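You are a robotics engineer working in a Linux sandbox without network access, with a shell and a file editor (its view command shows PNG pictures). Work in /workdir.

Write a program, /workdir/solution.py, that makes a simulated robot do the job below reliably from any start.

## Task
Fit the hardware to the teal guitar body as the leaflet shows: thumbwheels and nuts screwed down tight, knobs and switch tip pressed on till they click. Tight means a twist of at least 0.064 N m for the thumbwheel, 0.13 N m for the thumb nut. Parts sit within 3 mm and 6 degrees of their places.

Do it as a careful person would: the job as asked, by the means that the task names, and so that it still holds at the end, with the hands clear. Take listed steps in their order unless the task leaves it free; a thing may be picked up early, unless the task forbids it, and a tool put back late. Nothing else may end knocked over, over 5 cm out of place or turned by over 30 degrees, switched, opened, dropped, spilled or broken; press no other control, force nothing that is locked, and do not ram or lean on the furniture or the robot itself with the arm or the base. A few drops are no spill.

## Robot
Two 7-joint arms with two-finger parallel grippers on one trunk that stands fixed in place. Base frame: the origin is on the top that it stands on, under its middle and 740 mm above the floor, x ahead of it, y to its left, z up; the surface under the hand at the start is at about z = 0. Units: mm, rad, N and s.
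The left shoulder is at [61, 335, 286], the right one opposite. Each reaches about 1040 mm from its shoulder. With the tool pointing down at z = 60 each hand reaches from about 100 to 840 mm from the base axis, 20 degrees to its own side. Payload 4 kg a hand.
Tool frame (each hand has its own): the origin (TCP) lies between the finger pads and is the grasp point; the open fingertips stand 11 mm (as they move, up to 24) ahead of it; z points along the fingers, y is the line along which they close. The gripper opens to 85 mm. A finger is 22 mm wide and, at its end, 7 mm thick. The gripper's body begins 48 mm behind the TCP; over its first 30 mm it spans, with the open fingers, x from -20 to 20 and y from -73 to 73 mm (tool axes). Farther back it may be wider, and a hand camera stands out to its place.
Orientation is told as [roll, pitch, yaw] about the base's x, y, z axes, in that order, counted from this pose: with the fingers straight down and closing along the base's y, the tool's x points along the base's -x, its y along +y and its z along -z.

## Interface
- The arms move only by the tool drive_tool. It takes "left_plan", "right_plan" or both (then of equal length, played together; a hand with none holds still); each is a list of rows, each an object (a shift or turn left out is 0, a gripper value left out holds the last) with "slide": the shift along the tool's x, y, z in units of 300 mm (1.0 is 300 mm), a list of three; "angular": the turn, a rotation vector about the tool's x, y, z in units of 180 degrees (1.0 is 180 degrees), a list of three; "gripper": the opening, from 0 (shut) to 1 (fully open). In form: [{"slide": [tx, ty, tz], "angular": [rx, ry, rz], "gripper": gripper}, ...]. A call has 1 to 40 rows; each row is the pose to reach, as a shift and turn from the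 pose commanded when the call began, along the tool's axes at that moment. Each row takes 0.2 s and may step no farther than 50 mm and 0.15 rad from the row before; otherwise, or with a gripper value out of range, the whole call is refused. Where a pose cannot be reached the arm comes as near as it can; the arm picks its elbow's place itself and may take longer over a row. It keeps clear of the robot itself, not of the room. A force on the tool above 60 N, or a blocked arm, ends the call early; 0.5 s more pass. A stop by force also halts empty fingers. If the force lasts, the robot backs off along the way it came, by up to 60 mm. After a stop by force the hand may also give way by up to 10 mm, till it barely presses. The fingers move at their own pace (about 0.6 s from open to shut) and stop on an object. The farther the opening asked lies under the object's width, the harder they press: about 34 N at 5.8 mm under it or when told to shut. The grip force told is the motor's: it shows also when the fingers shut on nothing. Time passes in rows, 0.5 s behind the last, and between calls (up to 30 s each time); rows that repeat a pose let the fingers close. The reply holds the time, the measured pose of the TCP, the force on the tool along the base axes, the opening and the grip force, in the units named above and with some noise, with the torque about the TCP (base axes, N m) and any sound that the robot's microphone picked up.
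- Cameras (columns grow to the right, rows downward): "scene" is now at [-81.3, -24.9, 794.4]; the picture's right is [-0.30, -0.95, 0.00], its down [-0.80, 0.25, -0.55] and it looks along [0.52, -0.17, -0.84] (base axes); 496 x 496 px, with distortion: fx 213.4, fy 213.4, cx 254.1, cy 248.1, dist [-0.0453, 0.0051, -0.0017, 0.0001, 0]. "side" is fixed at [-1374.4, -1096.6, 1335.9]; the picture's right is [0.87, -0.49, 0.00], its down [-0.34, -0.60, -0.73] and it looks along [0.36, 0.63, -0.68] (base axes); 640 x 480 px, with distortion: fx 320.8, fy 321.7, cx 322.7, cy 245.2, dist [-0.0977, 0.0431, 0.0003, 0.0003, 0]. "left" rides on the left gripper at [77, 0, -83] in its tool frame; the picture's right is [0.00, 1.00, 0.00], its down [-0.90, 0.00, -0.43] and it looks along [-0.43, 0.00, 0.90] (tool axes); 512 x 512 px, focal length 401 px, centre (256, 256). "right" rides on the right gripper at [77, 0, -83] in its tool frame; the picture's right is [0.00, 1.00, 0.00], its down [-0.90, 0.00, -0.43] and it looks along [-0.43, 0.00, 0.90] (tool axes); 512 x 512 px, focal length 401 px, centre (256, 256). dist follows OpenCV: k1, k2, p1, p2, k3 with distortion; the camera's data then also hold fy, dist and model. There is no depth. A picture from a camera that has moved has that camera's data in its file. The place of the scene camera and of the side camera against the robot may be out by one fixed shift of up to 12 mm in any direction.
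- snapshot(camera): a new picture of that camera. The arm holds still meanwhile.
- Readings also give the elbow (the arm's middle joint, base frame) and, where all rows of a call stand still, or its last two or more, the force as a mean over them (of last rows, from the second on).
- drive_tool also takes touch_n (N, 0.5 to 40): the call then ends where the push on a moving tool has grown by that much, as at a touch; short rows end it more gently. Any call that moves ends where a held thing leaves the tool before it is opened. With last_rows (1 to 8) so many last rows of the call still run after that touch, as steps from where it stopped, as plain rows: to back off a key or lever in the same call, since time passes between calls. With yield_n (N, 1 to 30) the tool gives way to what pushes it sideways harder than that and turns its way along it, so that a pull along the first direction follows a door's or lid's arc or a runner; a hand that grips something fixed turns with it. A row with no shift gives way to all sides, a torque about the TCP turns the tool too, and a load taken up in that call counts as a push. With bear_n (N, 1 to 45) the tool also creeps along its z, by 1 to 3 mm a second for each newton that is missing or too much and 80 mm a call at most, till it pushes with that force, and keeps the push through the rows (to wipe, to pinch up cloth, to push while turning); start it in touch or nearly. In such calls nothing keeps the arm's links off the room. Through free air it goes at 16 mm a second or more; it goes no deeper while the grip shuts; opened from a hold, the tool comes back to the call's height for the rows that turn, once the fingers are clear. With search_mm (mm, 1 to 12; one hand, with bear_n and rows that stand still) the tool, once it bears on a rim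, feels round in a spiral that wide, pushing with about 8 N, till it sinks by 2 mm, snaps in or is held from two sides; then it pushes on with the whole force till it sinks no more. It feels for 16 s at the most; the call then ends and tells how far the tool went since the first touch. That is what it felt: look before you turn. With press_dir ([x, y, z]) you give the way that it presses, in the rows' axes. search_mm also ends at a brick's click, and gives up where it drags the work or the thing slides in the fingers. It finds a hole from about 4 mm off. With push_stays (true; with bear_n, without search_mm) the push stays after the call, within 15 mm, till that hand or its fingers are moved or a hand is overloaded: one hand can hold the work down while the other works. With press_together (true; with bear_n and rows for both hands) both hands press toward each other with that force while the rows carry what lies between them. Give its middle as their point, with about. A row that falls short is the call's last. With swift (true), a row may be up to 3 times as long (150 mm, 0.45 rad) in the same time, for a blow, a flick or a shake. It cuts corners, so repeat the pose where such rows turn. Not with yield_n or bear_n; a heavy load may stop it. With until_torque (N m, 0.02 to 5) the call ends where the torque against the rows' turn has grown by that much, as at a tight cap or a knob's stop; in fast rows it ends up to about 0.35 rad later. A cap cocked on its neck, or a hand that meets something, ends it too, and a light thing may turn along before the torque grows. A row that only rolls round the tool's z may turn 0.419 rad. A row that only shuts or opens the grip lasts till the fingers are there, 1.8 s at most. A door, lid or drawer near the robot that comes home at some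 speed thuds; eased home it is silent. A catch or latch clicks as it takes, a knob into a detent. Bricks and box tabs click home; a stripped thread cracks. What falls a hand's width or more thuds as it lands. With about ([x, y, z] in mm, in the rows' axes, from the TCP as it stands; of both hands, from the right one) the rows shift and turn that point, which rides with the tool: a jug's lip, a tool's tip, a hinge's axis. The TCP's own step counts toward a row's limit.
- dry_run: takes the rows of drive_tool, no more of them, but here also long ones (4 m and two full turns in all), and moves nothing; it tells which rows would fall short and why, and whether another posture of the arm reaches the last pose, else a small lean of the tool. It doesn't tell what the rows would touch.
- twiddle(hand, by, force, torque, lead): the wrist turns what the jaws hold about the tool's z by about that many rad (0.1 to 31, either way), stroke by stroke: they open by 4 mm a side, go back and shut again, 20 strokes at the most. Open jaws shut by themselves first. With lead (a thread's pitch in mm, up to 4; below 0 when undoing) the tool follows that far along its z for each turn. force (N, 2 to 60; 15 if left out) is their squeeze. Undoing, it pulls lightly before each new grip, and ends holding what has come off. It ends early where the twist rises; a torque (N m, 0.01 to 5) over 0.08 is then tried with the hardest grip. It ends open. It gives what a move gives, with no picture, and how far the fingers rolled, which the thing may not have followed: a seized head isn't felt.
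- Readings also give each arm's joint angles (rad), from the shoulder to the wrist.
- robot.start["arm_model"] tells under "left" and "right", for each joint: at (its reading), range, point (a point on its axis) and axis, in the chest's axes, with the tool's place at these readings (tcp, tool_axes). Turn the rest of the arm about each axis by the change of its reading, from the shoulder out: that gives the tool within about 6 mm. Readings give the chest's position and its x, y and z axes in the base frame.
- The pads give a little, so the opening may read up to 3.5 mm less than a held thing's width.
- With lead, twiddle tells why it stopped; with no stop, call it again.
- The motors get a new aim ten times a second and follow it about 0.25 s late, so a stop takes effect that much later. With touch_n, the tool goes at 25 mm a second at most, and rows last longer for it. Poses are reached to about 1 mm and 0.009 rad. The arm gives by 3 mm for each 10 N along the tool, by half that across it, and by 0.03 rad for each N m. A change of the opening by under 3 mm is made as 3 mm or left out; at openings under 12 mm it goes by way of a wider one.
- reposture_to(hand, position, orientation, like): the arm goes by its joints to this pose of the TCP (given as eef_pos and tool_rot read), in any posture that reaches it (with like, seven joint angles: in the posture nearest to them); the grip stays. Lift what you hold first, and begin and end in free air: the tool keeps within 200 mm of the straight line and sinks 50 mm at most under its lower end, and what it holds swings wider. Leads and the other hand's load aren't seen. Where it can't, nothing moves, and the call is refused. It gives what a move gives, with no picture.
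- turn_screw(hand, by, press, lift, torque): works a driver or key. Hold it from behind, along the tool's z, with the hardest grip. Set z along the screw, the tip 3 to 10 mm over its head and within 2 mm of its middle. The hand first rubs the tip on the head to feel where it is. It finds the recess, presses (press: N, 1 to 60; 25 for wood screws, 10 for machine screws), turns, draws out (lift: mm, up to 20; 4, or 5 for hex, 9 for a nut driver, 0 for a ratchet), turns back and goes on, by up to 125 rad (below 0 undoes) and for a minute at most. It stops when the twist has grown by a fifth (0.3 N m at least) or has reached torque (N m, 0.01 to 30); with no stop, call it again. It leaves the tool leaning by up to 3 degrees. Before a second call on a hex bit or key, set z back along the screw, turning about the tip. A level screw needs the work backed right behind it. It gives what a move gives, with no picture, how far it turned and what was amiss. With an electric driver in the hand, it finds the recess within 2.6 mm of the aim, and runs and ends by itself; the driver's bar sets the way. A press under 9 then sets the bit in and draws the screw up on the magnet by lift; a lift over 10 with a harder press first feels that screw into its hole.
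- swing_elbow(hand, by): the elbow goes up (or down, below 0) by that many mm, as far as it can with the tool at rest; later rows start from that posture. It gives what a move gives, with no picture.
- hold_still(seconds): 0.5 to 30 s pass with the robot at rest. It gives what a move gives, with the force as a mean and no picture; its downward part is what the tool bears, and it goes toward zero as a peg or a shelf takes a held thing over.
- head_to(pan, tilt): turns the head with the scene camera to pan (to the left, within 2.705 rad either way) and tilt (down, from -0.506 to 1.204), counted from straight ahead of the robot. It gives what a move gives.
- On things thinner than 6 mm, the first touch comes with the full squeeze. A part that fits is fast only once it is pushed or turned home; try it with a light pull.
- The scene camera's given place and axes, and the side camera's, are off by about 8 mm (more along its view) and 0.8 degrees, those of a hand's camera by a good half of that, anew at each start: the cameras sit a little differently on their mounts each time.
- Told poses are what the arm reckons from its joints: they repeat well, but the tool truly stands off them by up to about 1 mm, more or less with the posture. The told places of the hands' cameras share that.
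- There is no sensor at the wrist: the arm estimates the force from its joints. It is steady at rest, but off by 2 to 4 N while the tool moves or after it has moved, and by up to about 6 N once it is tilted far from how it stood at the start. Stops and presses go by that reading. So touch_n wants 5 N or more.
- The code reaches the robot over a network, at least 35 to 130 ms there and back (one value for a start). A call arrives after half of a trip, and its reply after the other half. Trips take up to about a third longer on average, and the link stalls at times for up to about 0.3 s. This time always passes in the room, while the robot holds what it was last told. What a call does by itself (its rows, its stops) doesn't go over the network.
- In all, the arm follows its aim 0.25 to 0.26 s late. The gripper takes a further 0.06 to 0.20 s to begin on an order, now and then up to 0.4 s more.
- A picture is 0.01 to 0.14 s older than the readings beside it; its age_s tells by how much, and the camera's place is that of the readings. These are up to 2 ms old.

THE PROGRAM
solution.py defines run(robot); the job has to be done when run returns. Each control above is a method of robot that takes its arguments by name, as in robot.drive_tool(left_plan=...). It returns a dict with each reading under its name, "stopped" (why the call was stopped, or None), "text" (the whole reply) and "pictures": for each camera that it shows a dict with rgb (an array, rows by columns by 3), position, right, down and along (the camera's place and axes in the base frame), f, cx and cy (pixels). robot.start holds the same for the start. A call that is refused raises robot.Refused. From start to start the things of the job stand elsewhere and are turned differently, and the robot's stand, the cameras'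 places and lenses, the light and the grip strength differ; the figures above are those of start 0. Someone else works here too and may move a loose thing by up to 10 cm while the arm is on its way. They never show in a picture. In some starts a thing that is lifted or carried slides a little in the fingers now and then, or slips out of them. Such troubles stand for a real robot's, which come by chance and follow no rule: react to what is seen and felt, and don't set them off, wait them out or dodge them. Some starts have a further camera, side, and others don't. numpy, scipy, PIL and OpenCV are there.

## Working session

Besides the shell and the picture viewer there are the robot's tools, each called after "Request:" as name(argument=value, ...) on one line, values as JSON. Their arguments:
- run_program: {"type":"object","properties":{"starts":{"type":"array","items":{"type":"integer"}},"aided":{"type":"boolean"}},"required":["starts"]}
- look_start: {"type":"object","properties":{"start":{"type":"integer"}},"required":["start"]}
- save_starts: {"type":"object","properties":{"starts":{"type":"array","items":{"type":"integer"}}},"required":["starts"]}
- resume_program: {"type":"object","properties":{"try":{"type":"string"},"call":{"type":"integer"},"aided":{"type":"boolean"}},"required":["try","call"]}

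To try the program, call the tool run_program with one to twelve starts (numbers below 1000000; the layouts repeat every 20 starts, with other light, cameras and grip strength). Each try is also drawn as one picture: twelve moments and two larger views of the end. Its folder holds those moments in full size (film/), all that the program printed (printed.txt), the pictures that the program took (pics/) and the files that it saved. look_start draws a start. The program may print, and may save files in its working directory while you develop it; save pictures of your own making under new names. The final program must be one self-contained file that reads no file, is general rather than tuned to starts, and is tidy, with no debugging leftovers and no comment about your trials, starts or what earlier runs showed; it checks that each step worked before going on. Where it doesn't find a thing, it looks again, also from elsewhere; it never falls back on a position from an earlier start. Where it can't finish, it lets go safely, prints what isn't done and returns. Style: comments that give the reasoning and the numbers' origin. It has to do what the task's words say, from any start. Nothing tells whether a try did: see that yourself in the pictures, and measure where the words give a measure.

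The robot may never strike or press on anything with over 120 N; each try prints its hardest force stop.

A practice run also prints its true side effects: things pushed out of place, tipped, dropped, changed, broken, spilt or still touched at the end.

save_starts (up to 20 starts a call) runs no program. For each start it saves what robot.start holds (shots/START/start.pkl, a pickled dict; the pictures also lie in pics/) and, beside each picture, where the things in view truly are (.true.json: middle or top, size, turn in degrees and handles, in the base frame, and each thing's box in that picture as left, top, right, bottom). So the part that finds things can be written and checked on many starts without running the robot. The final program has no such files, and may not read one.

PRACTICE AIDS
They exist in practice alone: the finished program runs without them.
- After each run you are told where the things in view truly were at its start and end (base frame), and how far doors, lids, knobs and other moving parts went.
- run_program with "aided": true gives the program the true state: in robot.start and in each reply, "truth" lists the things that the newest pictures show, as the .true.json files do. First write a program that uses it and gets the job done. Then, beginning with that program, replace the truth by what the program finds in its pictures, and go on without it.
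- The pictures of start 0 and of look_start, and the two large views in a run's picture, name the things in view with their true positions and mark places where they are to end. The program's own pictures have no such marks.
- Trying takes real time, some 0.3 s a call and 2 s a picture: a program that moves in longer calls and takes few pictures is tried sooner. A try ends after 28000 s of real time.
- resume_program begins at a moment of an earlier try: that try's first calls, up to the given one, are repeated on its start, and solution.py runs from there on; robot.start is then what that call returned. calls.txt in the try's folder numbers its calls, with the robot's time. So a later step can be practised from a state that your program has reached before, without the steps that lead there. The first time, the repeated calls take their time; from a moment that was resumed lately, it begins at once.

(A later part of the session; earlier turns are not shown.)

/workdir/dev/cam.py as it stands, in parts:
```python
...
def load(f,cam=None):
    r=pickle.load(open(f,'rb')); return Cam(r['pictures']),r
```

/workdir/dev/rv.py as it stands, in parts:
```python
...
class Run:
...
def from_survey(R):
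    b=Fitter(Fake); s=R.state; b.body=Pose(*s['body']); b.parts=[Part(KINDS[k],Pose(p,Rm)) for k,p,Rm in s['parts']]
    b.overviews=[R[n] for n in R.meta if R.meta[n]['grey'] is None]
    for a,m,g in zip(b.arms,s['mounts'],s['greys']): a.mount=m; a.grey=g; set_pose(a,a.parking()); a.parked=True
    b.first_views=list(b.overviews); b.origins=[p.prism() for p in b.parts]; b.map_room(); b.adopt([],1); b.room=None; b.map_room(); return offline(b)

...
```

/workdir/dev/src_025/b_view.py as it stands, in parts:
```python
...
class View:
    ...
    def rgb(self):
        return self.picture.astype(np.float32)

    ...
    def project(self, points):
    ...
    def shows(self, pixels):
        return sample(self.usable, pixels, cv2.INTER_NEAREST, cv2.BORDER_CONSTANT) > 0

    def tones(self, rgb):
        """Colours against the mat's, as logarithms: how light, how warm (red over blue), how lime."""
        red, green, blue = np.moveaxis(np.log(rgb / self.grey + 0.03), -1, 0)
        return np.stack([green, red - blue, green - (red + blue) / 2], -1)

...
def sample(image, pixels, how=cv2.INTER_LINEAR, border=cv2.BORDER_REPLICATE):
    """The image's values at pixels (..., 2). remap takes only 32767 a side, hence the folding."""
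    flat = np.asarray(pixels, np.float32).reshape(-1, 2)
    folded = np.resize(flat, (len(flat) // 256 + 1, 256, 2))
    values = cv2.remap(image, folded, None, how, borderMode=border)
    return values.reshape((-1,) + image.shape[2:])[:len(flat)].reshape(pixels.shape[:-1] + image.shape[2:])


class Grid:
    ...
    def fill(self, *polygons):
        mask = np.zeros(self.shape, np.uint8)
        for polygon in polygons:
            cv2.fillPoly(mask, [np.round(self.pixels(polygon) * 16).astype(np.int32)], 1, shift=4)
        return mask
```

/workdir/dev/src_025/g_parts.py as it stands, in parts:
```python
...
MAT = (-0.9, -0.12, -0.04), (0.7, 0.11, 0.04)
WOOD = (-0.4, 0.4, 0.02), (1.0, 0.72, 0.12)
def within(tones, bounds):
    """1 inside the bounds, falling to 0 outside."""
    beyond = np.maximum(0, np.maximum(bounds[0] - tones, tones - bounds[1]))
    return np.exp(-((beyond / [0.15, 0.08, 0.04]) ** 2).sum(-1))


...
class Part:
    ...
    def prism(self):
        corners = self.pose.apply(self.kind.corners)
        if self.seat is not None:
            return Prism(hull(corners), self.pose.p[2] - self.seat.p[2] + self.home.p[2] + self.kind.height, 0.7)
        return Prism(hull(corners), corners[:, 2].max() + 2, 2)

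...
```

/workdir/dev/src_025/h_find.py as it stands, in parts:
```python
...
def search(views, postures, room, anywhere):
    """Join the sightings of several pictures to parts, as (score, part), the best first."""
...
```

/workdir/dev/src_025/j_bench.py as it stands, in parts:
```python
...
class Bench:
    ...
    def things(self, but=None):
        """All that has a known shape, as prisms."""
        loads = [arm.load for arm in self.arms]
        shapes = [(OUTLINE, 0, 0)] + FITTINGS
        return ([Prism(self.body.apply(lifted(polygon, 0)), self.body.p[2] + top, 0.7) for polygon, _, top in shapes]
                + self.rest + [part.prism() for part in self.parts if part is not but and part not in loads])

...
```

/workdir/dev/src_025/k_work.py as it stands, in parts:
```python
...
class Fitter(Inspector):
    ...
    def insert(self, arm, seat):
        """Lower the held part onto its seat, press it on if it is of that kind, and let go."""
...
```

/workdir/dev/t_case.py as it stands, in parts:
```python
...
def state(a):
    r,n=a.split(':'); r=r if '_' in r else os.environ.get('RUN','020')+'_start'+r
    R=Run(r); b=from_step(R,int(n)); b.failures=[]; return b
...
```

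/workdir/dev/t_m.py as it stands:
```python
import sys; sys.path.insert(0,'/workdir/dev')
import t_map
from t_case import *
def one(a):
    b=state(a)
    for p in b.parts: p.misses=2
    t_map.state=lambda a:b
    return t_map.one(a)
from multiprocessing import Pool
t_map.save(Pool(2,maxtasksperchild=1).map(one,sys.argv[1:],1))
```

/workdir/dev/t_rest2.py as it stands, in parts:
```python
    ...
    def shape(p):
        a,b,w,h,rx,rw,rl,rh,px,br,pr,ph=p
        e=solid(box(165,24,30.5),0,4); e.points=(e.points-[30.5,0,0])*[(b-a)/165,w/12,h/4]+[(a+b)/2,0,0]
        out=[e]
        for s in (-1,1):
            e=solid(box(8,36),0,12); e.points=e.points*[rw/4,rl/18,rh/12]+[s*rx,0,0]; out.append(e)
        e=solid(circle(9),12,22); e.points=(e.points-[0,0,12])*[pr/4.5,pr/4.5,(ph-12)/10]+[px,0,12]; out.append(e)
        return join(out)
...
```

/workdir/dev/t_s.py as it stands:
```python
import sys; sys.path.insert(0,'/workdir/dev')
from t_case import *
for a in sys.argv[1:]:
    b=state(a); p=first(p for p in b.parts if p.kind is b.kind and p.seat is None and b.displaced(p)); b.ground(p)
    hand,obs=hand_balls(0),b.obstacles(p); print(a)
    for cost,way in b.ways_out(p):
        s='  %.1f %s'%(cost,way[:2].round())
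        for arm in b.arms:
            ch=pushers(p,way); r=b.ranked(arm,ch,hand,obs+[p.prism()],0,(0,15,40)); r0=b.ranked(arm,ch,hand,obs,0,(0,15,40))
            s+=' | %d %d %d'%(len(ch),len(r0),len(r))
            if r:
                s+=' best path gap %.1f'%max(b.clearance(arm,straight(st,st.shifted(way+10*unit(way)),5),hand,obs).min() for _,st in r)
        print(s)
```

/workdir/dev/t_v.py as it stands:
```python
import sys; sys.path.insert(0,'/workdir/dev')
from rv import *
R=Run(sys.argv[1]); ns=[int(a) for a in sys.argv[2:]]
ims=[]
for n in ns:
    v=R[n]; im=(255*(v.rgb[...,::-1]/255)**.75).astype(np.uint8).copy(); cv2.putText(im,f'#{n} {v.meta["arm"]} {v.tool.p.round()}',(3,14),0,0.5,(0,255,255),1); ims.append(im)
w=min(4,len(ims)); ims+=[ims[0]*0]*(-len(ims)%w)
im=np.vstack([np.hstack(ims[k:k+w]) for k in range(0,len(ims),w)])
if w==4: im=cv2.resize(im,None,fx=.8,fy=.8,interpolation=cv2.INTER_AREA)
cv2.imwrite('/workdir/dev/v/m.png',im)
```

```bash
cd /workdir; F='dry run|touch_n|by way of|swing_elbow|body off| above | eased |twiddle'; awk '/--- switch tip/{p=1} p' runs/025_start106/log.txt | grep -v -E "$F" | head -70 | cut -c1-190
```

```text
  2137 #137 --- switch tip [152.  84.  10.]
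  2156 #139 loose switch tip at [405.02 336.02   6.35] off [ 6.01  0.78 -1.7 ] -0.05 match 0.13 paint 0.0
  2169 #141 seek switch tip [(0.82, 454.0, 314.0, 7.0, 90), (0.72, 454.0, 314.0, 10.0, 90), (0.6, 456.0, 312.0, 9.0, 0)]
  2169 #141 found switch tip [454.07 313.89   8.05] 2.47 lies  0.82
  2169 #141 --- switch tip [152.  84.  10.]
  2184 #143 loose switch tip at [454.34 313.91   8.76] off [0.46 0.26 0.71] 0.22 match 0.71 paint 1.0
  2184 #143       hole 0 [54. 52. 52. 50. 51. 51. 48. 47. 48. 48. 48. 49. 52. 52. 51. 51. 50.]
  2184 #143 --- switch tip [152.  84.  10.]
  2184 #143 move switch tip left cost 4.17 w 16 lean 0.0 from [454.34 313.91   8.05] to [449.66 138.98   8.05]
  2197 #145 loose switch tip at [454.52 313.74   9.26] off [0.37 0.07 1.21] 0.48 match 0.8 paint 1.0
  2201 #145 down 0.43 [-0.52  0.16  0.43] lift 1.8
  2204 #145 shut 16.0 of 16 moved [-0.52  0.16  0.53] lift 2.0
  2214 #146 held switch tip [-0.11  0.   -1.23] [ 0. -0. -0.] [0.48] | [-0.21  0.   -0.81] [ 0.   17.58 -0.  ] [0.47] |
  2219 #146 put down 3.54 1.6
  2221 #146 --- switch tip [152.  84.  10.]
  2221 #146 move switch tip right cost 3.17 w 12.1 lean 1.08 from [444.95 144.75   8.08] to [444.   144.64   2.  ]
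  2249 #148 loose switch tip at [445.81 145.74   9.42] off [0.82 0.95 1.33] -2.9 match 0.8 paint 1.0
  2252 #148 down 0.23 [-0.02 -0.22  0.23] lift 0.1
  2255 #148 shut 12.0 of 12.1 moved [-0.12 -0.12  0.23] lift 0.4
  2266 #149 held switch tip [ 0.1  -0.11  0.08] [-0.    0.01  0.  ] [0.88] | [ 0.47 -0.02  0.87] [-0.   -5.26  0.  ] [0.86] |
  2270 #149 put down 1.58 2.4
  2272 #149 --- switch tip [152.  84.  10.]
  2272 #149 move switch tip right cost 1.31 w 12.1 lean 0.0 from [443.61 144.38  10.  ] to [ 433.35 -239.02   55.83]
  2286 #151 loose switch tip at [444.63 144.12   9.74] off [ 1.03 -0.26 -0.26] 0.0 match 0.84 paint 1.0
  2286 #151       hole 16 [118. 118. 118. 119. 119. 119. 120. 121. 122. 123. 124. 127. 130. 131. 131. 132. 135.]
  2290 #151 down -0.14 [-0.03  0.08 -0.14] lift 1.1
  2293 #151 shut 12.0 of 12.1 moved [-0.03  0.08 -0.14] lift 1.2
  2301 #151 TROUBLE the switch tip has left the fingers
  2310 #151        drive_tool {} -> None | heard: thud
  2317 #153 seek switch tip [(0.79, 523.0, -226.0, 7.0, 90), (0.66, 523.0, -225.0, 9.0, 90), (0.63, 520.0, -225.0, 9.0, 0)]
  2317 #153 found switch tip [ 522.88 -225.58    6.05] 0.02 lies  0.79
  2317 #153 --- switch tip [152.  84.  10.]
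  2317 #153 TROUBLE neither hand gets over the switch tip
  2320 #153 --- switch tip [152.  84.  10.]
  2357 #160 seek switch tip [(0.8, 523.0, -225.0, 7.0, 90), (0.69, 523.0, -226.0, 8.0, 90), (0.53, 520.0, -224.0, 9.0, 0)]
  2357 #160 found switch tip [ 522.84 -225.41    6.05] -0.01 lies  0.8
  2357 #160 TROUBLE no hand had room to take a switch tip
  2360 #160 --- switch tip [152.  84.  10.]
  2360 #160 TROUBLE neither hand gets over the switch tip
  2362 #160 --- switch tip [152.  84.  10.]
  2401 #167 seek switch tip [(0.0, 434.0, -240.0, 64.0, 0), (-0.1, 433.0, -239.0, 43.0, 0)]
  2423 #171 seek switch tip [(0.08, 583.0, 56.0, 9.0, 0), (0.03, 584.0, 58.0, 7.0, 90), (0.0, 434.0, -238.0, 63.0, 0)]
  2449 #175 seek switch tip [(0.08, 583.0, 56.0, 9.0, 0), (0.0, 585.0, 59.0, 7.0, 90), (0.0, 434.0, -239.0, 63.0, 0)]
  2476 #179 seek switch tip [(0.19, 552.0, -451.0, 6.0, 90), (0.13, 553.0, -451.0, 3.0, 90), (0.08, 583.0, 56.0, 8.0, 0)]
  2512 #183 seek switch tip [(0.2, 552.0, -451.0, 6.0, 90), (0.13, 553.0, -451.0, 4.0, 90), (0.05, 416.0, 394.0, 8.0, 90)]
  2540 #187 seek switch tip [(0.2, 552.0, -451.0, 6.0, 90), (0.13, 553.0, -451.0, 3.0, 90), (0.05, 416.0, 394.0, 8.0, 90)]
  2540 #187 TROUBLE no switch tip is to be seen on the bench
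  2549 #187 --- switch tip [152.  84.  10.]
  2571 #191 seek switch tip [(0.04, 420.0, 406.0, 7.0, 90), (0.0, 433.0, -239.0, 64.0, 0), (-0.1, 427.0, 409.0, 16.0, 51)]
  2594 #195 seek switch tip [(0.1, 619.0, 23.0, 9.0, 0), (0.04, 420.0, 406.0, 7.0, 90), (0.0, 433.0, -239.0, 64.0, 0)]
  2628 #199 seek switch tip [(0.81, 523.0, -226.0, 7.0, 90), (0.7, 523.0, -225.0, 6.0, 90), (0.5, 520.0, -227.0, 9.0, 0)]
  2628 #199 found switch tip [ 523.2  -225.71    6.05] -0.01 lies  0.81
  2628 #199 --- switch tip [152.  84.  10.]
  2628 #199 TROUBLE neither hand gets over the switch tip
  2635 #199 --- switch tip [152.  84.  10.]
  2673 #206 seek switch tip [(0.84, 523.0, -225.0, 7.0, 90), (0.73, 523.0, -225.0, 7.0, 90), (0.56, 520.0, -225.0, 9.0, 0)]
  2673 #206 found switch tip [ 523.   -225.4     6.05] 0.02 lies  0.84
  2673 #206 TROUBLE no hand had room to take a switch tip
  2677 #206 --- switch tip [152.  84.  10.]
  2677 #206 TROUBLE neither hand gets over the switch tip
  2679 #206 --- switch tip [152.  84.  10.]
  2724 #213 seek switch tip [(0.26, 591.0, -355.0, 7.0, 90), (0.18, 591.0, -354.0, 9.0, 90), (0.16, 591.0, -355.0, 8.0, 90)]
  2748 #217 seek switch tip [(0.12, 592.0, -355.0, 7.0, 90), (0.12, 592.0, -355.0, 7.0, 90), (0.09, 580.0, -370.0, 7.0, 90)]
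  2774 #221 seek switch tip [(0.12, 592.0, -355.0, 7.0, 90), (0.12, 592.0, -355.0, 7.0, 90), (0.07, 584.0, 57.0, 8.0, 0)]
  2804 #225 seek switch tip [(0.16, 567.0, -413.0, 6.0, 90), (0.15, 551.0, -452.0, 6.0, 90), (0.12, 554.0, -449.0, 4.0, 90)]
  2836 #229 seek switch tip [(0.15, 551.0, -452.0, 6.0, 90), (0.12, 567.0, -415.0, 6.0, 90), (0.12, 554.0, -449.0, 4.0, 90)]
  2862 #233 seek switch tip [(0.15, 551.0, -453.0, 6.0, 90), (0.12, 554.0, -449.0, 4.0, 90), (0.11, 592.0, -355.0, 8.0, 90)]
  2862 #233 TROUBLE no switch tip is to be seen on the bench
  2871 #233 --- switch tip [152.  84.  10.]
  2894 #237 seek switch tip [(0.1, 420.0, 402.0, 7.0, 90), (0.06, 401.0, 391.0, 7.0, 90), (0.0, 433.0, -239.0, 64.0, 0)]
```

View /workdir/runs/025_start102/film.png

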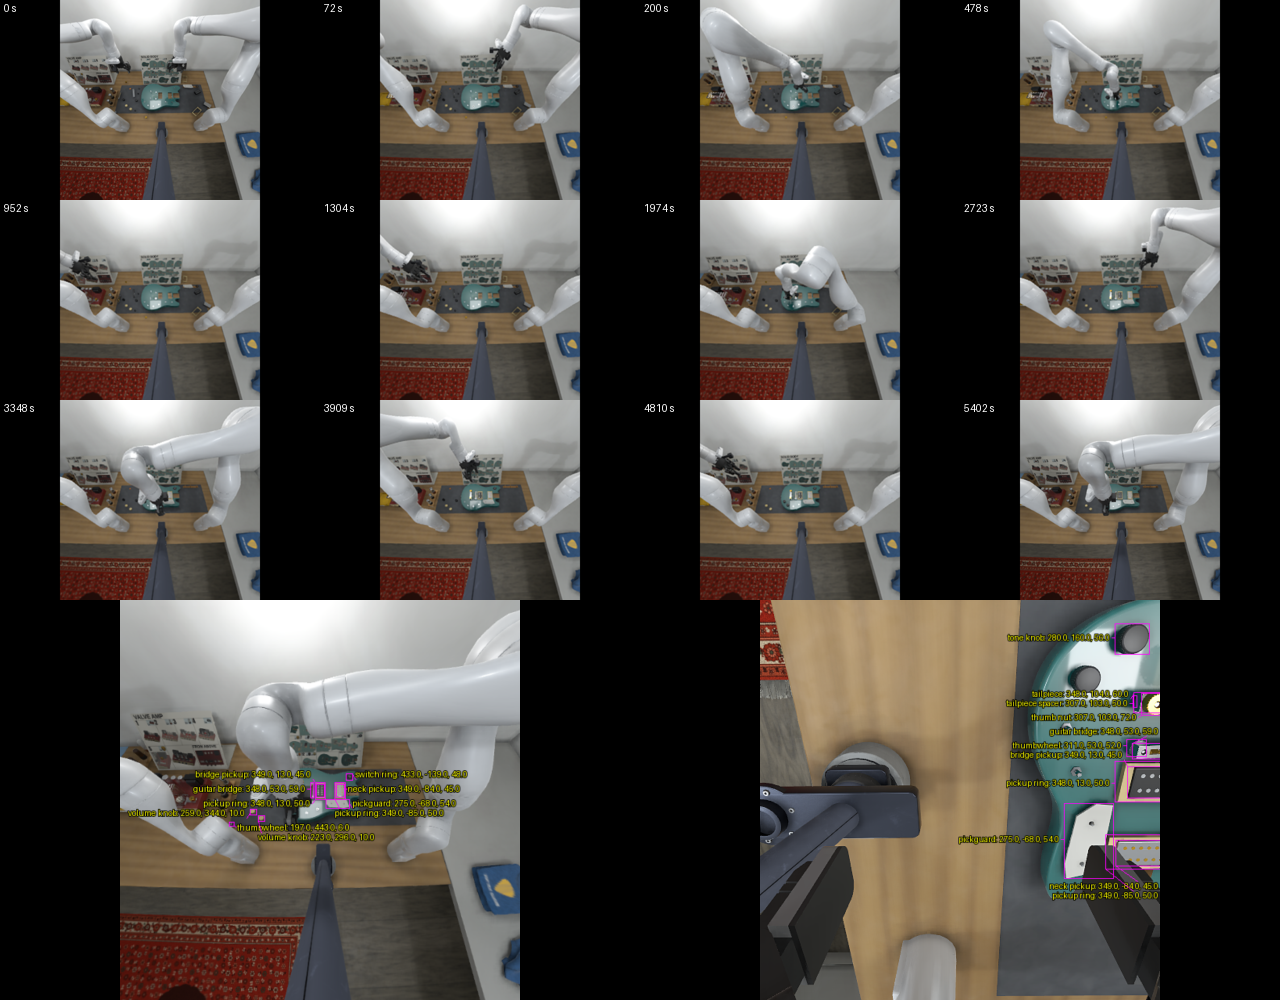

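```bash
cd /workdir; grep -n -A22 "^def mat_colour" src/f_body.py; cat > dev/t_room.py <<'E'
import sys; sys.path.insert(0,'/workdir/dev')
from rv import *
R=Run(sys.argv[1]); b=from_survey(R); print(R.state['greys'])
r=b.room; im=np.zeros(r.grid.shape+(3,),np.uint8)+255; im[r.on_mat>0]=200; h=r.heights
im[h>0]=np.stack([255+0*h,200+0*h,np.minimum(h,255)],-1)[h>0]
for p in b.parts: im[r.grid.fill(p.prism().polygon)>0]=(0,0,255)
im[r.grid.fill(b.things()[0].polygon)>0]=(150,150,0)
im=cv2.resize(im[::-1,::-1],None,fx=4,fy=4,interpolation=cv2.INTER_NEAREST)[100:650]
ns=[int(x) for x in sys.argv[2:]]; row=[]
for n in ns:
    v=R[n]; t=v.tones(cv2.blur(v.rgb,(3,3))); k=np.stack([within(t,MAT)>.6,within(t,WOOD)>.6,t[...,1]<-.15],-1)*255
    row.append(np.vstack([cv2.resize(x.astype(np.uint8),(356,356)) for x in (v.picture[...,::-1],k)]))
row=np.hstack(row); W=max(row.shape[1],im.shape[1]); pad=lambda x:np.pad(x,((0,0),(0,W-x.shape[1]),(0,0)))
cv2.imwrite('/workdir/dev/v/m.png',np.vstack([pad(im),pad(row)]))
print([(n,m['arm'][0],m['tool'][0][:2].round()) for n,m in R.meta.items() if n<18])
E
python dev/t_room.py 025_start102 6 7 8 9; for s in 102 104 105 106 107 109 111 112 117 118 119 101; do python - <<E
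import pickle,numpy as np
print($s,np.round(pickle.load(open('runs/025_start$s/state.pkl','rb'))['greys'],1).tolist())
E
done
```

```text
72:def mat_colour(views, body):
73-    """The mat is the dull, dark ground round the body."""
74-    around = body.apply(lifted(np.vstack([OUTLINE * 1.12, OUTLINE * 1.2]), MAT_TOP - BODY_TOP))
75-    colours = np.vstack([view.colours(view.project(around))[view.shows(view.project(around))] for view in views])
76-    dull = (colours.max(1) < 1.35 * colours.min(1)) & (colours[:, 1] < 140)
77-    if dull.sum() < 8:
78-        raise Trouble('the mat round the body is not in view')
79-    return np.median(colours[dull], 0)
[array([125.24, 129.21, 130.  ], dtype=float32), array([70.6 , 75.22, 77.32], dtype=float32)]
[(1, 'l', array([364.,  52.])), (2, 'l', array([580., 216.])), (3, 'l', array([375., 205.])), (4, 'l', array([119., -54.])), (5, 'l', array([356., 380.])), (6, 'l', array([458., 381.])), (7, 'l', array([548., 394.])), (8, 'l', array([415., 556.])), (9, 'l', array([247., 563.])), (10, 'r', array([363., -21.])), (11, 'r', array([155., -21.])), (12, 'r', array([120.,  -4.])), (13, 'r', array([ 450., -199.])), (14, 'r', array([ 556., -265.])), (15, 'r', array([ 548., -433.])), (16, 'r', array([ 458., -420.])), (17, 'r', array([ 356., -420.]))]
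102 [[125.19999694824219, 129.1999969482422, 130.0], [70.5999984741211, 75.19999694824219, 77.30000305175781]]
104 [[91.4000015258789, 88.19999694824219, 80.19999694824219], [79.5999984741211, 78.19999694824219, 74.0999984741211]]
105 [[79.5999984741211, 77.5999984741211, 71.4000015258789], [75.5, 75.9000015258789, 73.19999694824219]]
106 [[71.9000015258789, 73.69999694824219, 73.5], [59.29999923706055, 58.099998474121094, 58.70000076293945]]
107 [[70.5999984741211, 75.0, 78.0], [75.4000015258789, 76.5999984741211, 76.4000015258789]]
109 [[86.9000015258789, 81.80000305175781, 79.0999984741211], [82.19999694824219, 79.5999984741211, 76.9000015258789]]
111 [[77.80000305175781, 82.19999694824219, 85.5], [70.5999984741211, 72.0, 73.30000305175781]]
112 [[77.30000305175781, 78.0, 80.69999694824219], [72.9000015258789, 75.5, 79.5999984741211]]
117 [[79.5, 83.30000305175781, 84.0999984741211], [70.0999984741211, 70.0999984741211, 68.4000015258789]]
118 [[88.0, 89.5999984741211, 89.0], [70.19999694824219, 70.9000015258789, 69.69999694824219]]
119 [[71.30000305175781, 74.0, 76.0999984741211], [64.19999694824219, 66.19999694824219, 68.80000305175781]]
101 [[66.5999984741211, 66.9000015258789, 64.4000015258789], [65.5999984741211, 65.80000305175781, 63.599998474121094]]
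```

View /workdir/dev/v/m.png

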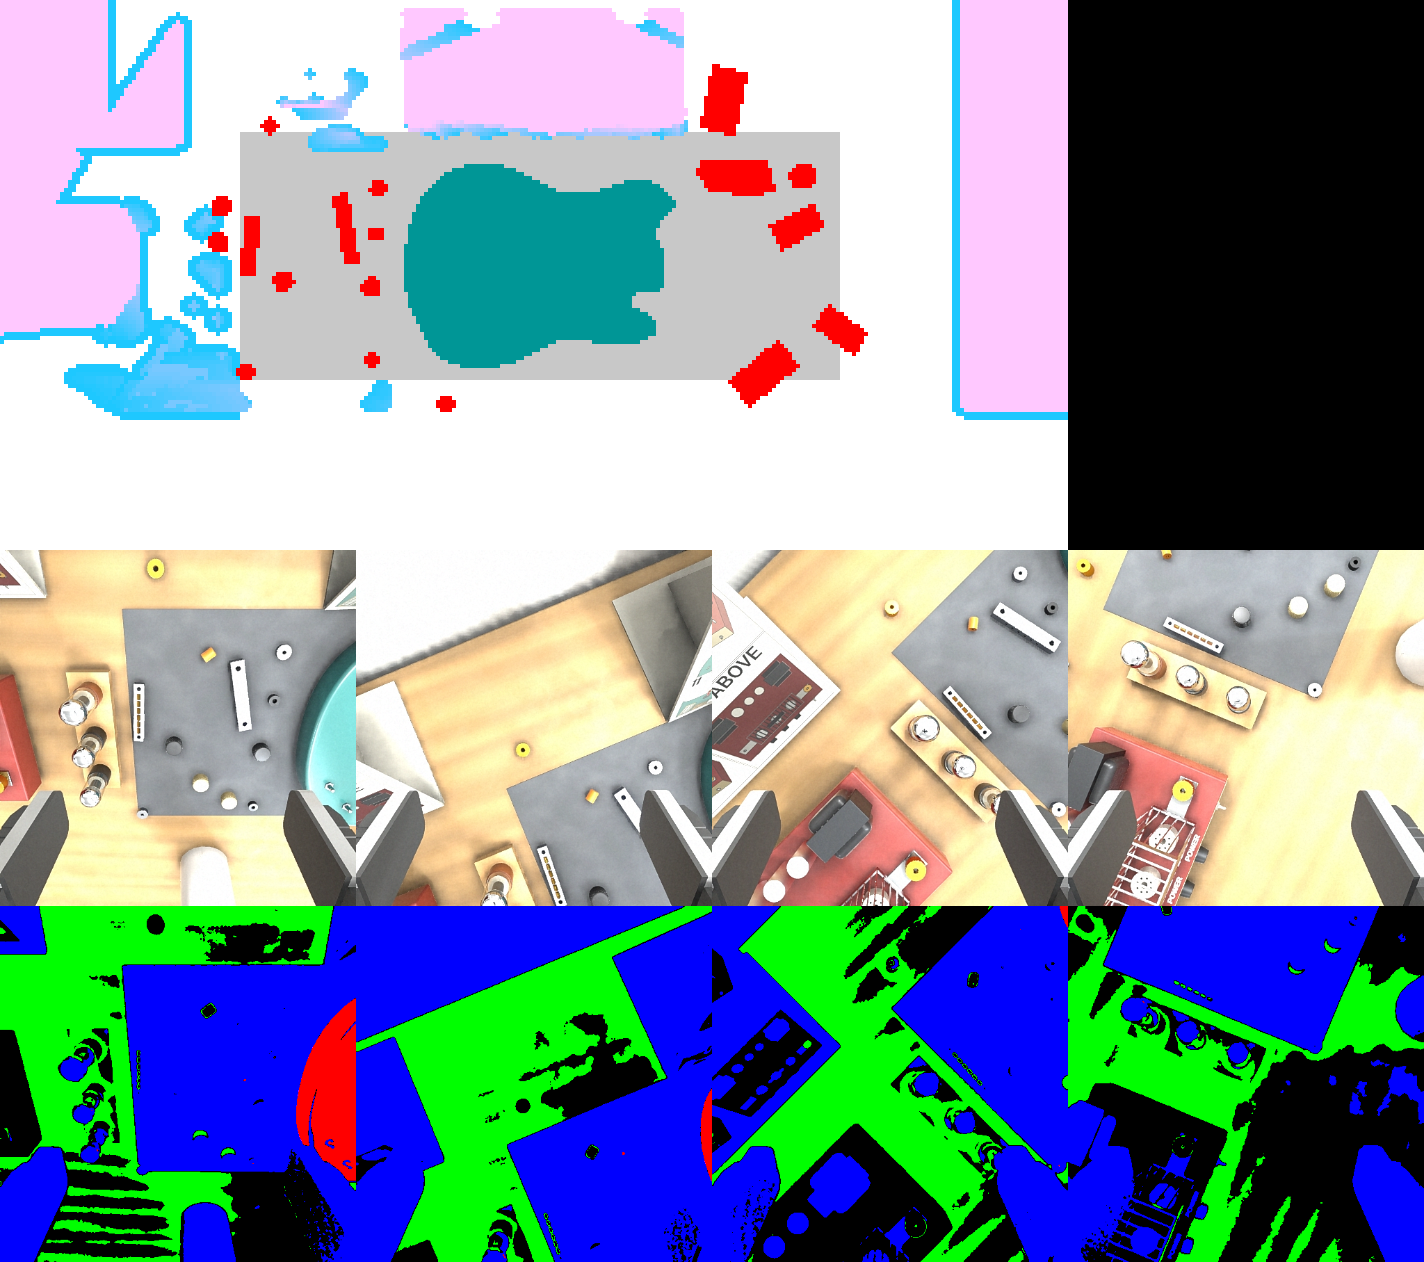

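```bash
cd /workdir; python - <<'E'
import pickle,glob,numpy as np,re
g={}
for f in glob.glob('runs/*/state.pkl'):
    try: s=pickle.load(open(f,'rb')); st=int(re.search(r'start(\d+)',f).group(1)); g[st]=(f.split('/')[1],[float(x[1]) for x in s['greys']])
    except Exception as e: pass
v=np.array([x for _,a in g.values() for x in a]); print(len(v),np.percentile(v,[0,5,25,50,75,90,95,99,100]).round())
print(sorted([(round(max(a)),n,np.round(a).tolist()) for n,a in g.values()])[-8:]); print(sorted([(round(min(a)),n) for n,a in g.values()])[:5])
E
cat > dev/t_px.py <<'E'
import sys; sys.path.insert(0,'/workdir/dev')
from rv import *
R=Run('025_start102'); b=from_survey(R)
for n in range(1,10):
    v=R[n]; s='#%d '%n
    for name,p in dict(vk1=(223,296,18),vk2=(259,344,18),tk=(327,387,18),tk2=(316,253,18),tip=(480,345,12),nut=(566,406,12),wheel=(471,243,10),mat=(430,370,2),wood1=(140,400,0),wood2=(570,300,0),wood3=(150,520,0),w4=(140,250,0)).items():
        px=v.project(np.array([p],float))
        if v.shows(px)[0]: s+=' %s%s'%(name,sample(cv2.blur(v.rgb,(3,3)),px)[0].round().astype(int).tolist())
    print(s.replace(', ',','))
# wood's tones against its level
v=R[9]; px=v.rgb[130:500,330:500].reshape(-1,3); px=np.vstack([px,R[6].rgb[5:75,100:440].reshape(-1,3)]); px=px[(px[:,0]>px[:,2]+8)]
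for lo in range(110,256,15):
    q=px[(px[:,2]>=lo)&(px[:,2]<lo+15)]
    if len(q): print(lo,len(q),np.median(q,0),np.percentile(q[:,0],[5,95]),v.tones(np.median(q,0)).round(2))
E
python dev/t_px.py; RUN=025 python dev/t_m.py 106:153 106:160 102:50; cp dev/v/m.png dev/v/m2.png; RUN=025 python dev/t_b.py 106:160; RUN=025 python dev/t_s.py 106:160; python dev/t_v.py 025_start106 152 153 154 156
```

```text
172 [ 47.  64.  70.  75.  79.  85.  89. 102. 129.]
[(92, '023_start80', [79.0, 92.0]), (92, '023_start89', [77.0, 92.0]), (95, '024_start212', [95.0, 83.0]), (96, '022_start74', [96.0, 75.0]), (98, '023_start99', [98.0, 85.0]), (99, '019_start58', [99.0, 89.0]), (107, '022_start65', [107.0, 78.0]), (129, '025_start102', [129.0, 75.0])]
[(47, '023_start98'), (58, '025_start106'), (59, '022_start70'), (61, '024_start204'), (61, '024_start215')]
#1  tk2[124,124,126]
#2  tip[187,194,198] nut[254,231,88] wheel[254,254,254] mat[179,186,189] wood2[254,255,193]
#3  vk1[254,254,254] vk2[254,254,254] tk2[152,154,156] tip[173,179,186] wheel[254,254,254] mat[166,172,176] wood2[255,247,177] w4[253,254,211]
#4  vk1[255,255,255] vk2[255,255,255] tk[113,114,116] tk2[113,113,115] wood1[255,239,170] wood3[255,255,194] w4[254,254,198]
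#5  vk1[254,254,254] vk2[254,253,253] tk[135,137,139] tk2[160,165,167] wood1[255,218,153] wood3[254,254,187] w4[253,252,213]
#6  vk1[255,255,255] vk2[254,254,254] tk[145,147,148] tk2[192,196,200] tip[167,171,174] nut[254,254,108] wheel[255,255,255] mat[158,163,166] wood1[255,216,150] wood2[253,224,167] wood3[254,254,188] w4[254,254,214]
#7  tk[133,136,138] tip[171,175,179] nut[254,254,109] wheel[254,254,255] mat[160,165,168] wood2[253,240,180]
#8  tk[145,148,149] tip[181,186,191] nut[255,254,193] wheel[255,255,255] mat[169,175,178] wood2[255,250,185]
#9  vk1[255,255,255] vk2[254,254,255] tk[236,237,240] nut[254,248,132] mat[183,189,193] wood1[253,232,163] wood3[254,253,213] w4[252,253,217]
110 549 [196. 163. 117.] [150.8 255. ] [0.26 0.54 0.06]
125 863 [219. 182. 134.] [174. 255.] [0.36 0.52 0.05]
140 2678 [248. 205. 150.] [222. 255.] [0.48 0.53 0.05]
155 11536 [255. 225. 163.] [251. 255.] [0.57 0.48 0.08]
170 13050 [255. 244. 178.] [251. 255.] [0.65 0.39 0.12]
185 14404 [255. 254. 192.] [251. 255.] [0.69 0.32 0.12]
200 18564 [255. 255. 208.] [251. 255.] [0.69 0.24 0.09]
215 8315 [255. 255. 219.] [251. 255.] [0.69 0.19 0.06]
230 1321 [255. 255. 235.] [252. 255.] [0.69 0.12 0.03]
245 32 [255.  255.  245.5] [254. 255.] [0.69 0.07 0.01]
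106:160
[-3. -3. 12. -1.] left 12.103547526961833 1.4 [ 529. -225.    6.] [ 0.43 -0.   -0.9 ] [-0.9  0.  -0.4]
[-6.6 -1.1 -4.2 -6.6] left 12.103547526961833 2.2 [ 529. -225.    9.] [ 0.68 -0.01 -0.73] [ 0.7 -0.   0.7]
[-9.4 -9.4 20.1 -1. ] left 12.103547526961833 1.1 [ 528. -225.    5.] [ 0.3  -0.   -0.96] [-1.   0.  -0.3]
[-9.4 -9.4 20.1 -1. ] right 12.103547526961833 1.1 [ 528. -225.    5.] [ 0.3  -0.   -0.96] [-1.   0.  -0.3]
[-10.3  -2.4 -10.3 -10.3] left 12.103547526961833 1.8 [ 529. -225.    8.] [ 0.56 -0.01 -0.83] [-0.8  0.  -0.6]
[-12. -12.  12.  -1.] left 12.103547526961833 1.8 [ 529. -225.    8.] [ 0.56 -0.01 -0.83] [ 0.8 -0.   0.6]
 only room blocks
[-26.7 -26.7   8.3   8.3] right 16 1.2 [ 523. -221.    5.] [ 0.    0.15 -0.99] [0.  1.  0.1]
[-26.7 -26.7   8.3   8.3] right 16 1.2 [ 523. -221.    5.] [ 0.    0.15 -0.99] [-0.  -1.  -0.1]
[-26.8 -26.8   8.7   8.7] right 16 0.6 [ 523. -225.    4.] [ 0.  0. -1.] [0. 1. 0.]
[-26.8 -26.8   8.7   8.7] right 16 0.6 [ 523. -225.    4.] [ 0.  0. -1.] [-0. -1.  0.]
[-27. -27.   9.   9.] left 16 1.2 [ 523. -230.    5.] [-0.   -0.15 -0.99] [ 0.   1.  -0.1]
[-27. -27.   9.   9.] right 16 1.2 [ 523. -230.    5.] [-0.   -0.15 -0.99] [ 0.   1.  -0.1]
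[522. 528. 534. 540. 546. 552. 558. 564. 570. 576. 582. 588. 594. 600. 606. 612. 618. 624. 630. 636. 642. 648.]
[  0   0   0   0 162 216 282 282 282 282 282 282 282 282 282 282 282 282 282 282 282 282]
106:160
  -3.2 [-22.  87.] | 114 0 0 | 114 0 0
  -4.9 [-38.  68.] | 114 0 0 | 114 0 0
  -4.7 [-50.  51.] | 114 0 0 | 114 0 0
  -4.3 [-46.  28.] | 114 0 0 | 114 0 0
  -4.0 [-29.   8.] | 114 0 0 | 114 0 0
  -4.0 [-24.   0.] | 38 0 0 | 38 0 0
  -3.8 [-29.  -7.] | 114 0 0 | 114 0 0
  -3.9 [-26. -15.] | 114 0 0 | 114 0 0
  -4.0 [-26. -25.] | 114 0 0 | 114 0 0
  -4.8 [-46. -77.] | 114 0 0 | 114 0 0
  -4.2 [-24. -87.] | 114 0 0 | 114 0 0multiprocessing.pool.RemoteTraceback: 
"""
Traceback (most recent call last):
  File "/workdir/dev/t_m.py", line 8, in one
    return t_map.one(a)
           ~~~~~~~~~^^^
  File "/workdir/dev/t_map.py", line 21, in one
    b=state(a); p=first(p for p in b.parts if p.kind is b.kind and p.seat is None and b.displaced(p)); b.ground(p); ex=[]; label=a+' '+p.kind.name
                                                                                                       ~~~~~~~~^^^
  File "<string>", line 1847, in ground
AttributeError: 'NoneType' object has no attribute 'pose'
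"""

The above exception was the direct cause of the following exception:

Traceback (most recent call last):
  File "/workdir/dev/t_m.py", line 10, in <module>
    t_map.save(Pool(2,maxtasksperchild=1).map(one,sys.argv[1:],1))
               ~~~~~~~~~~~~~~~~~~~~~~~~~~~~~~^^^^^^^^^^^^^^^^^^^^
AttributeError: 'NoneType' object has no attribute 'pose'
```

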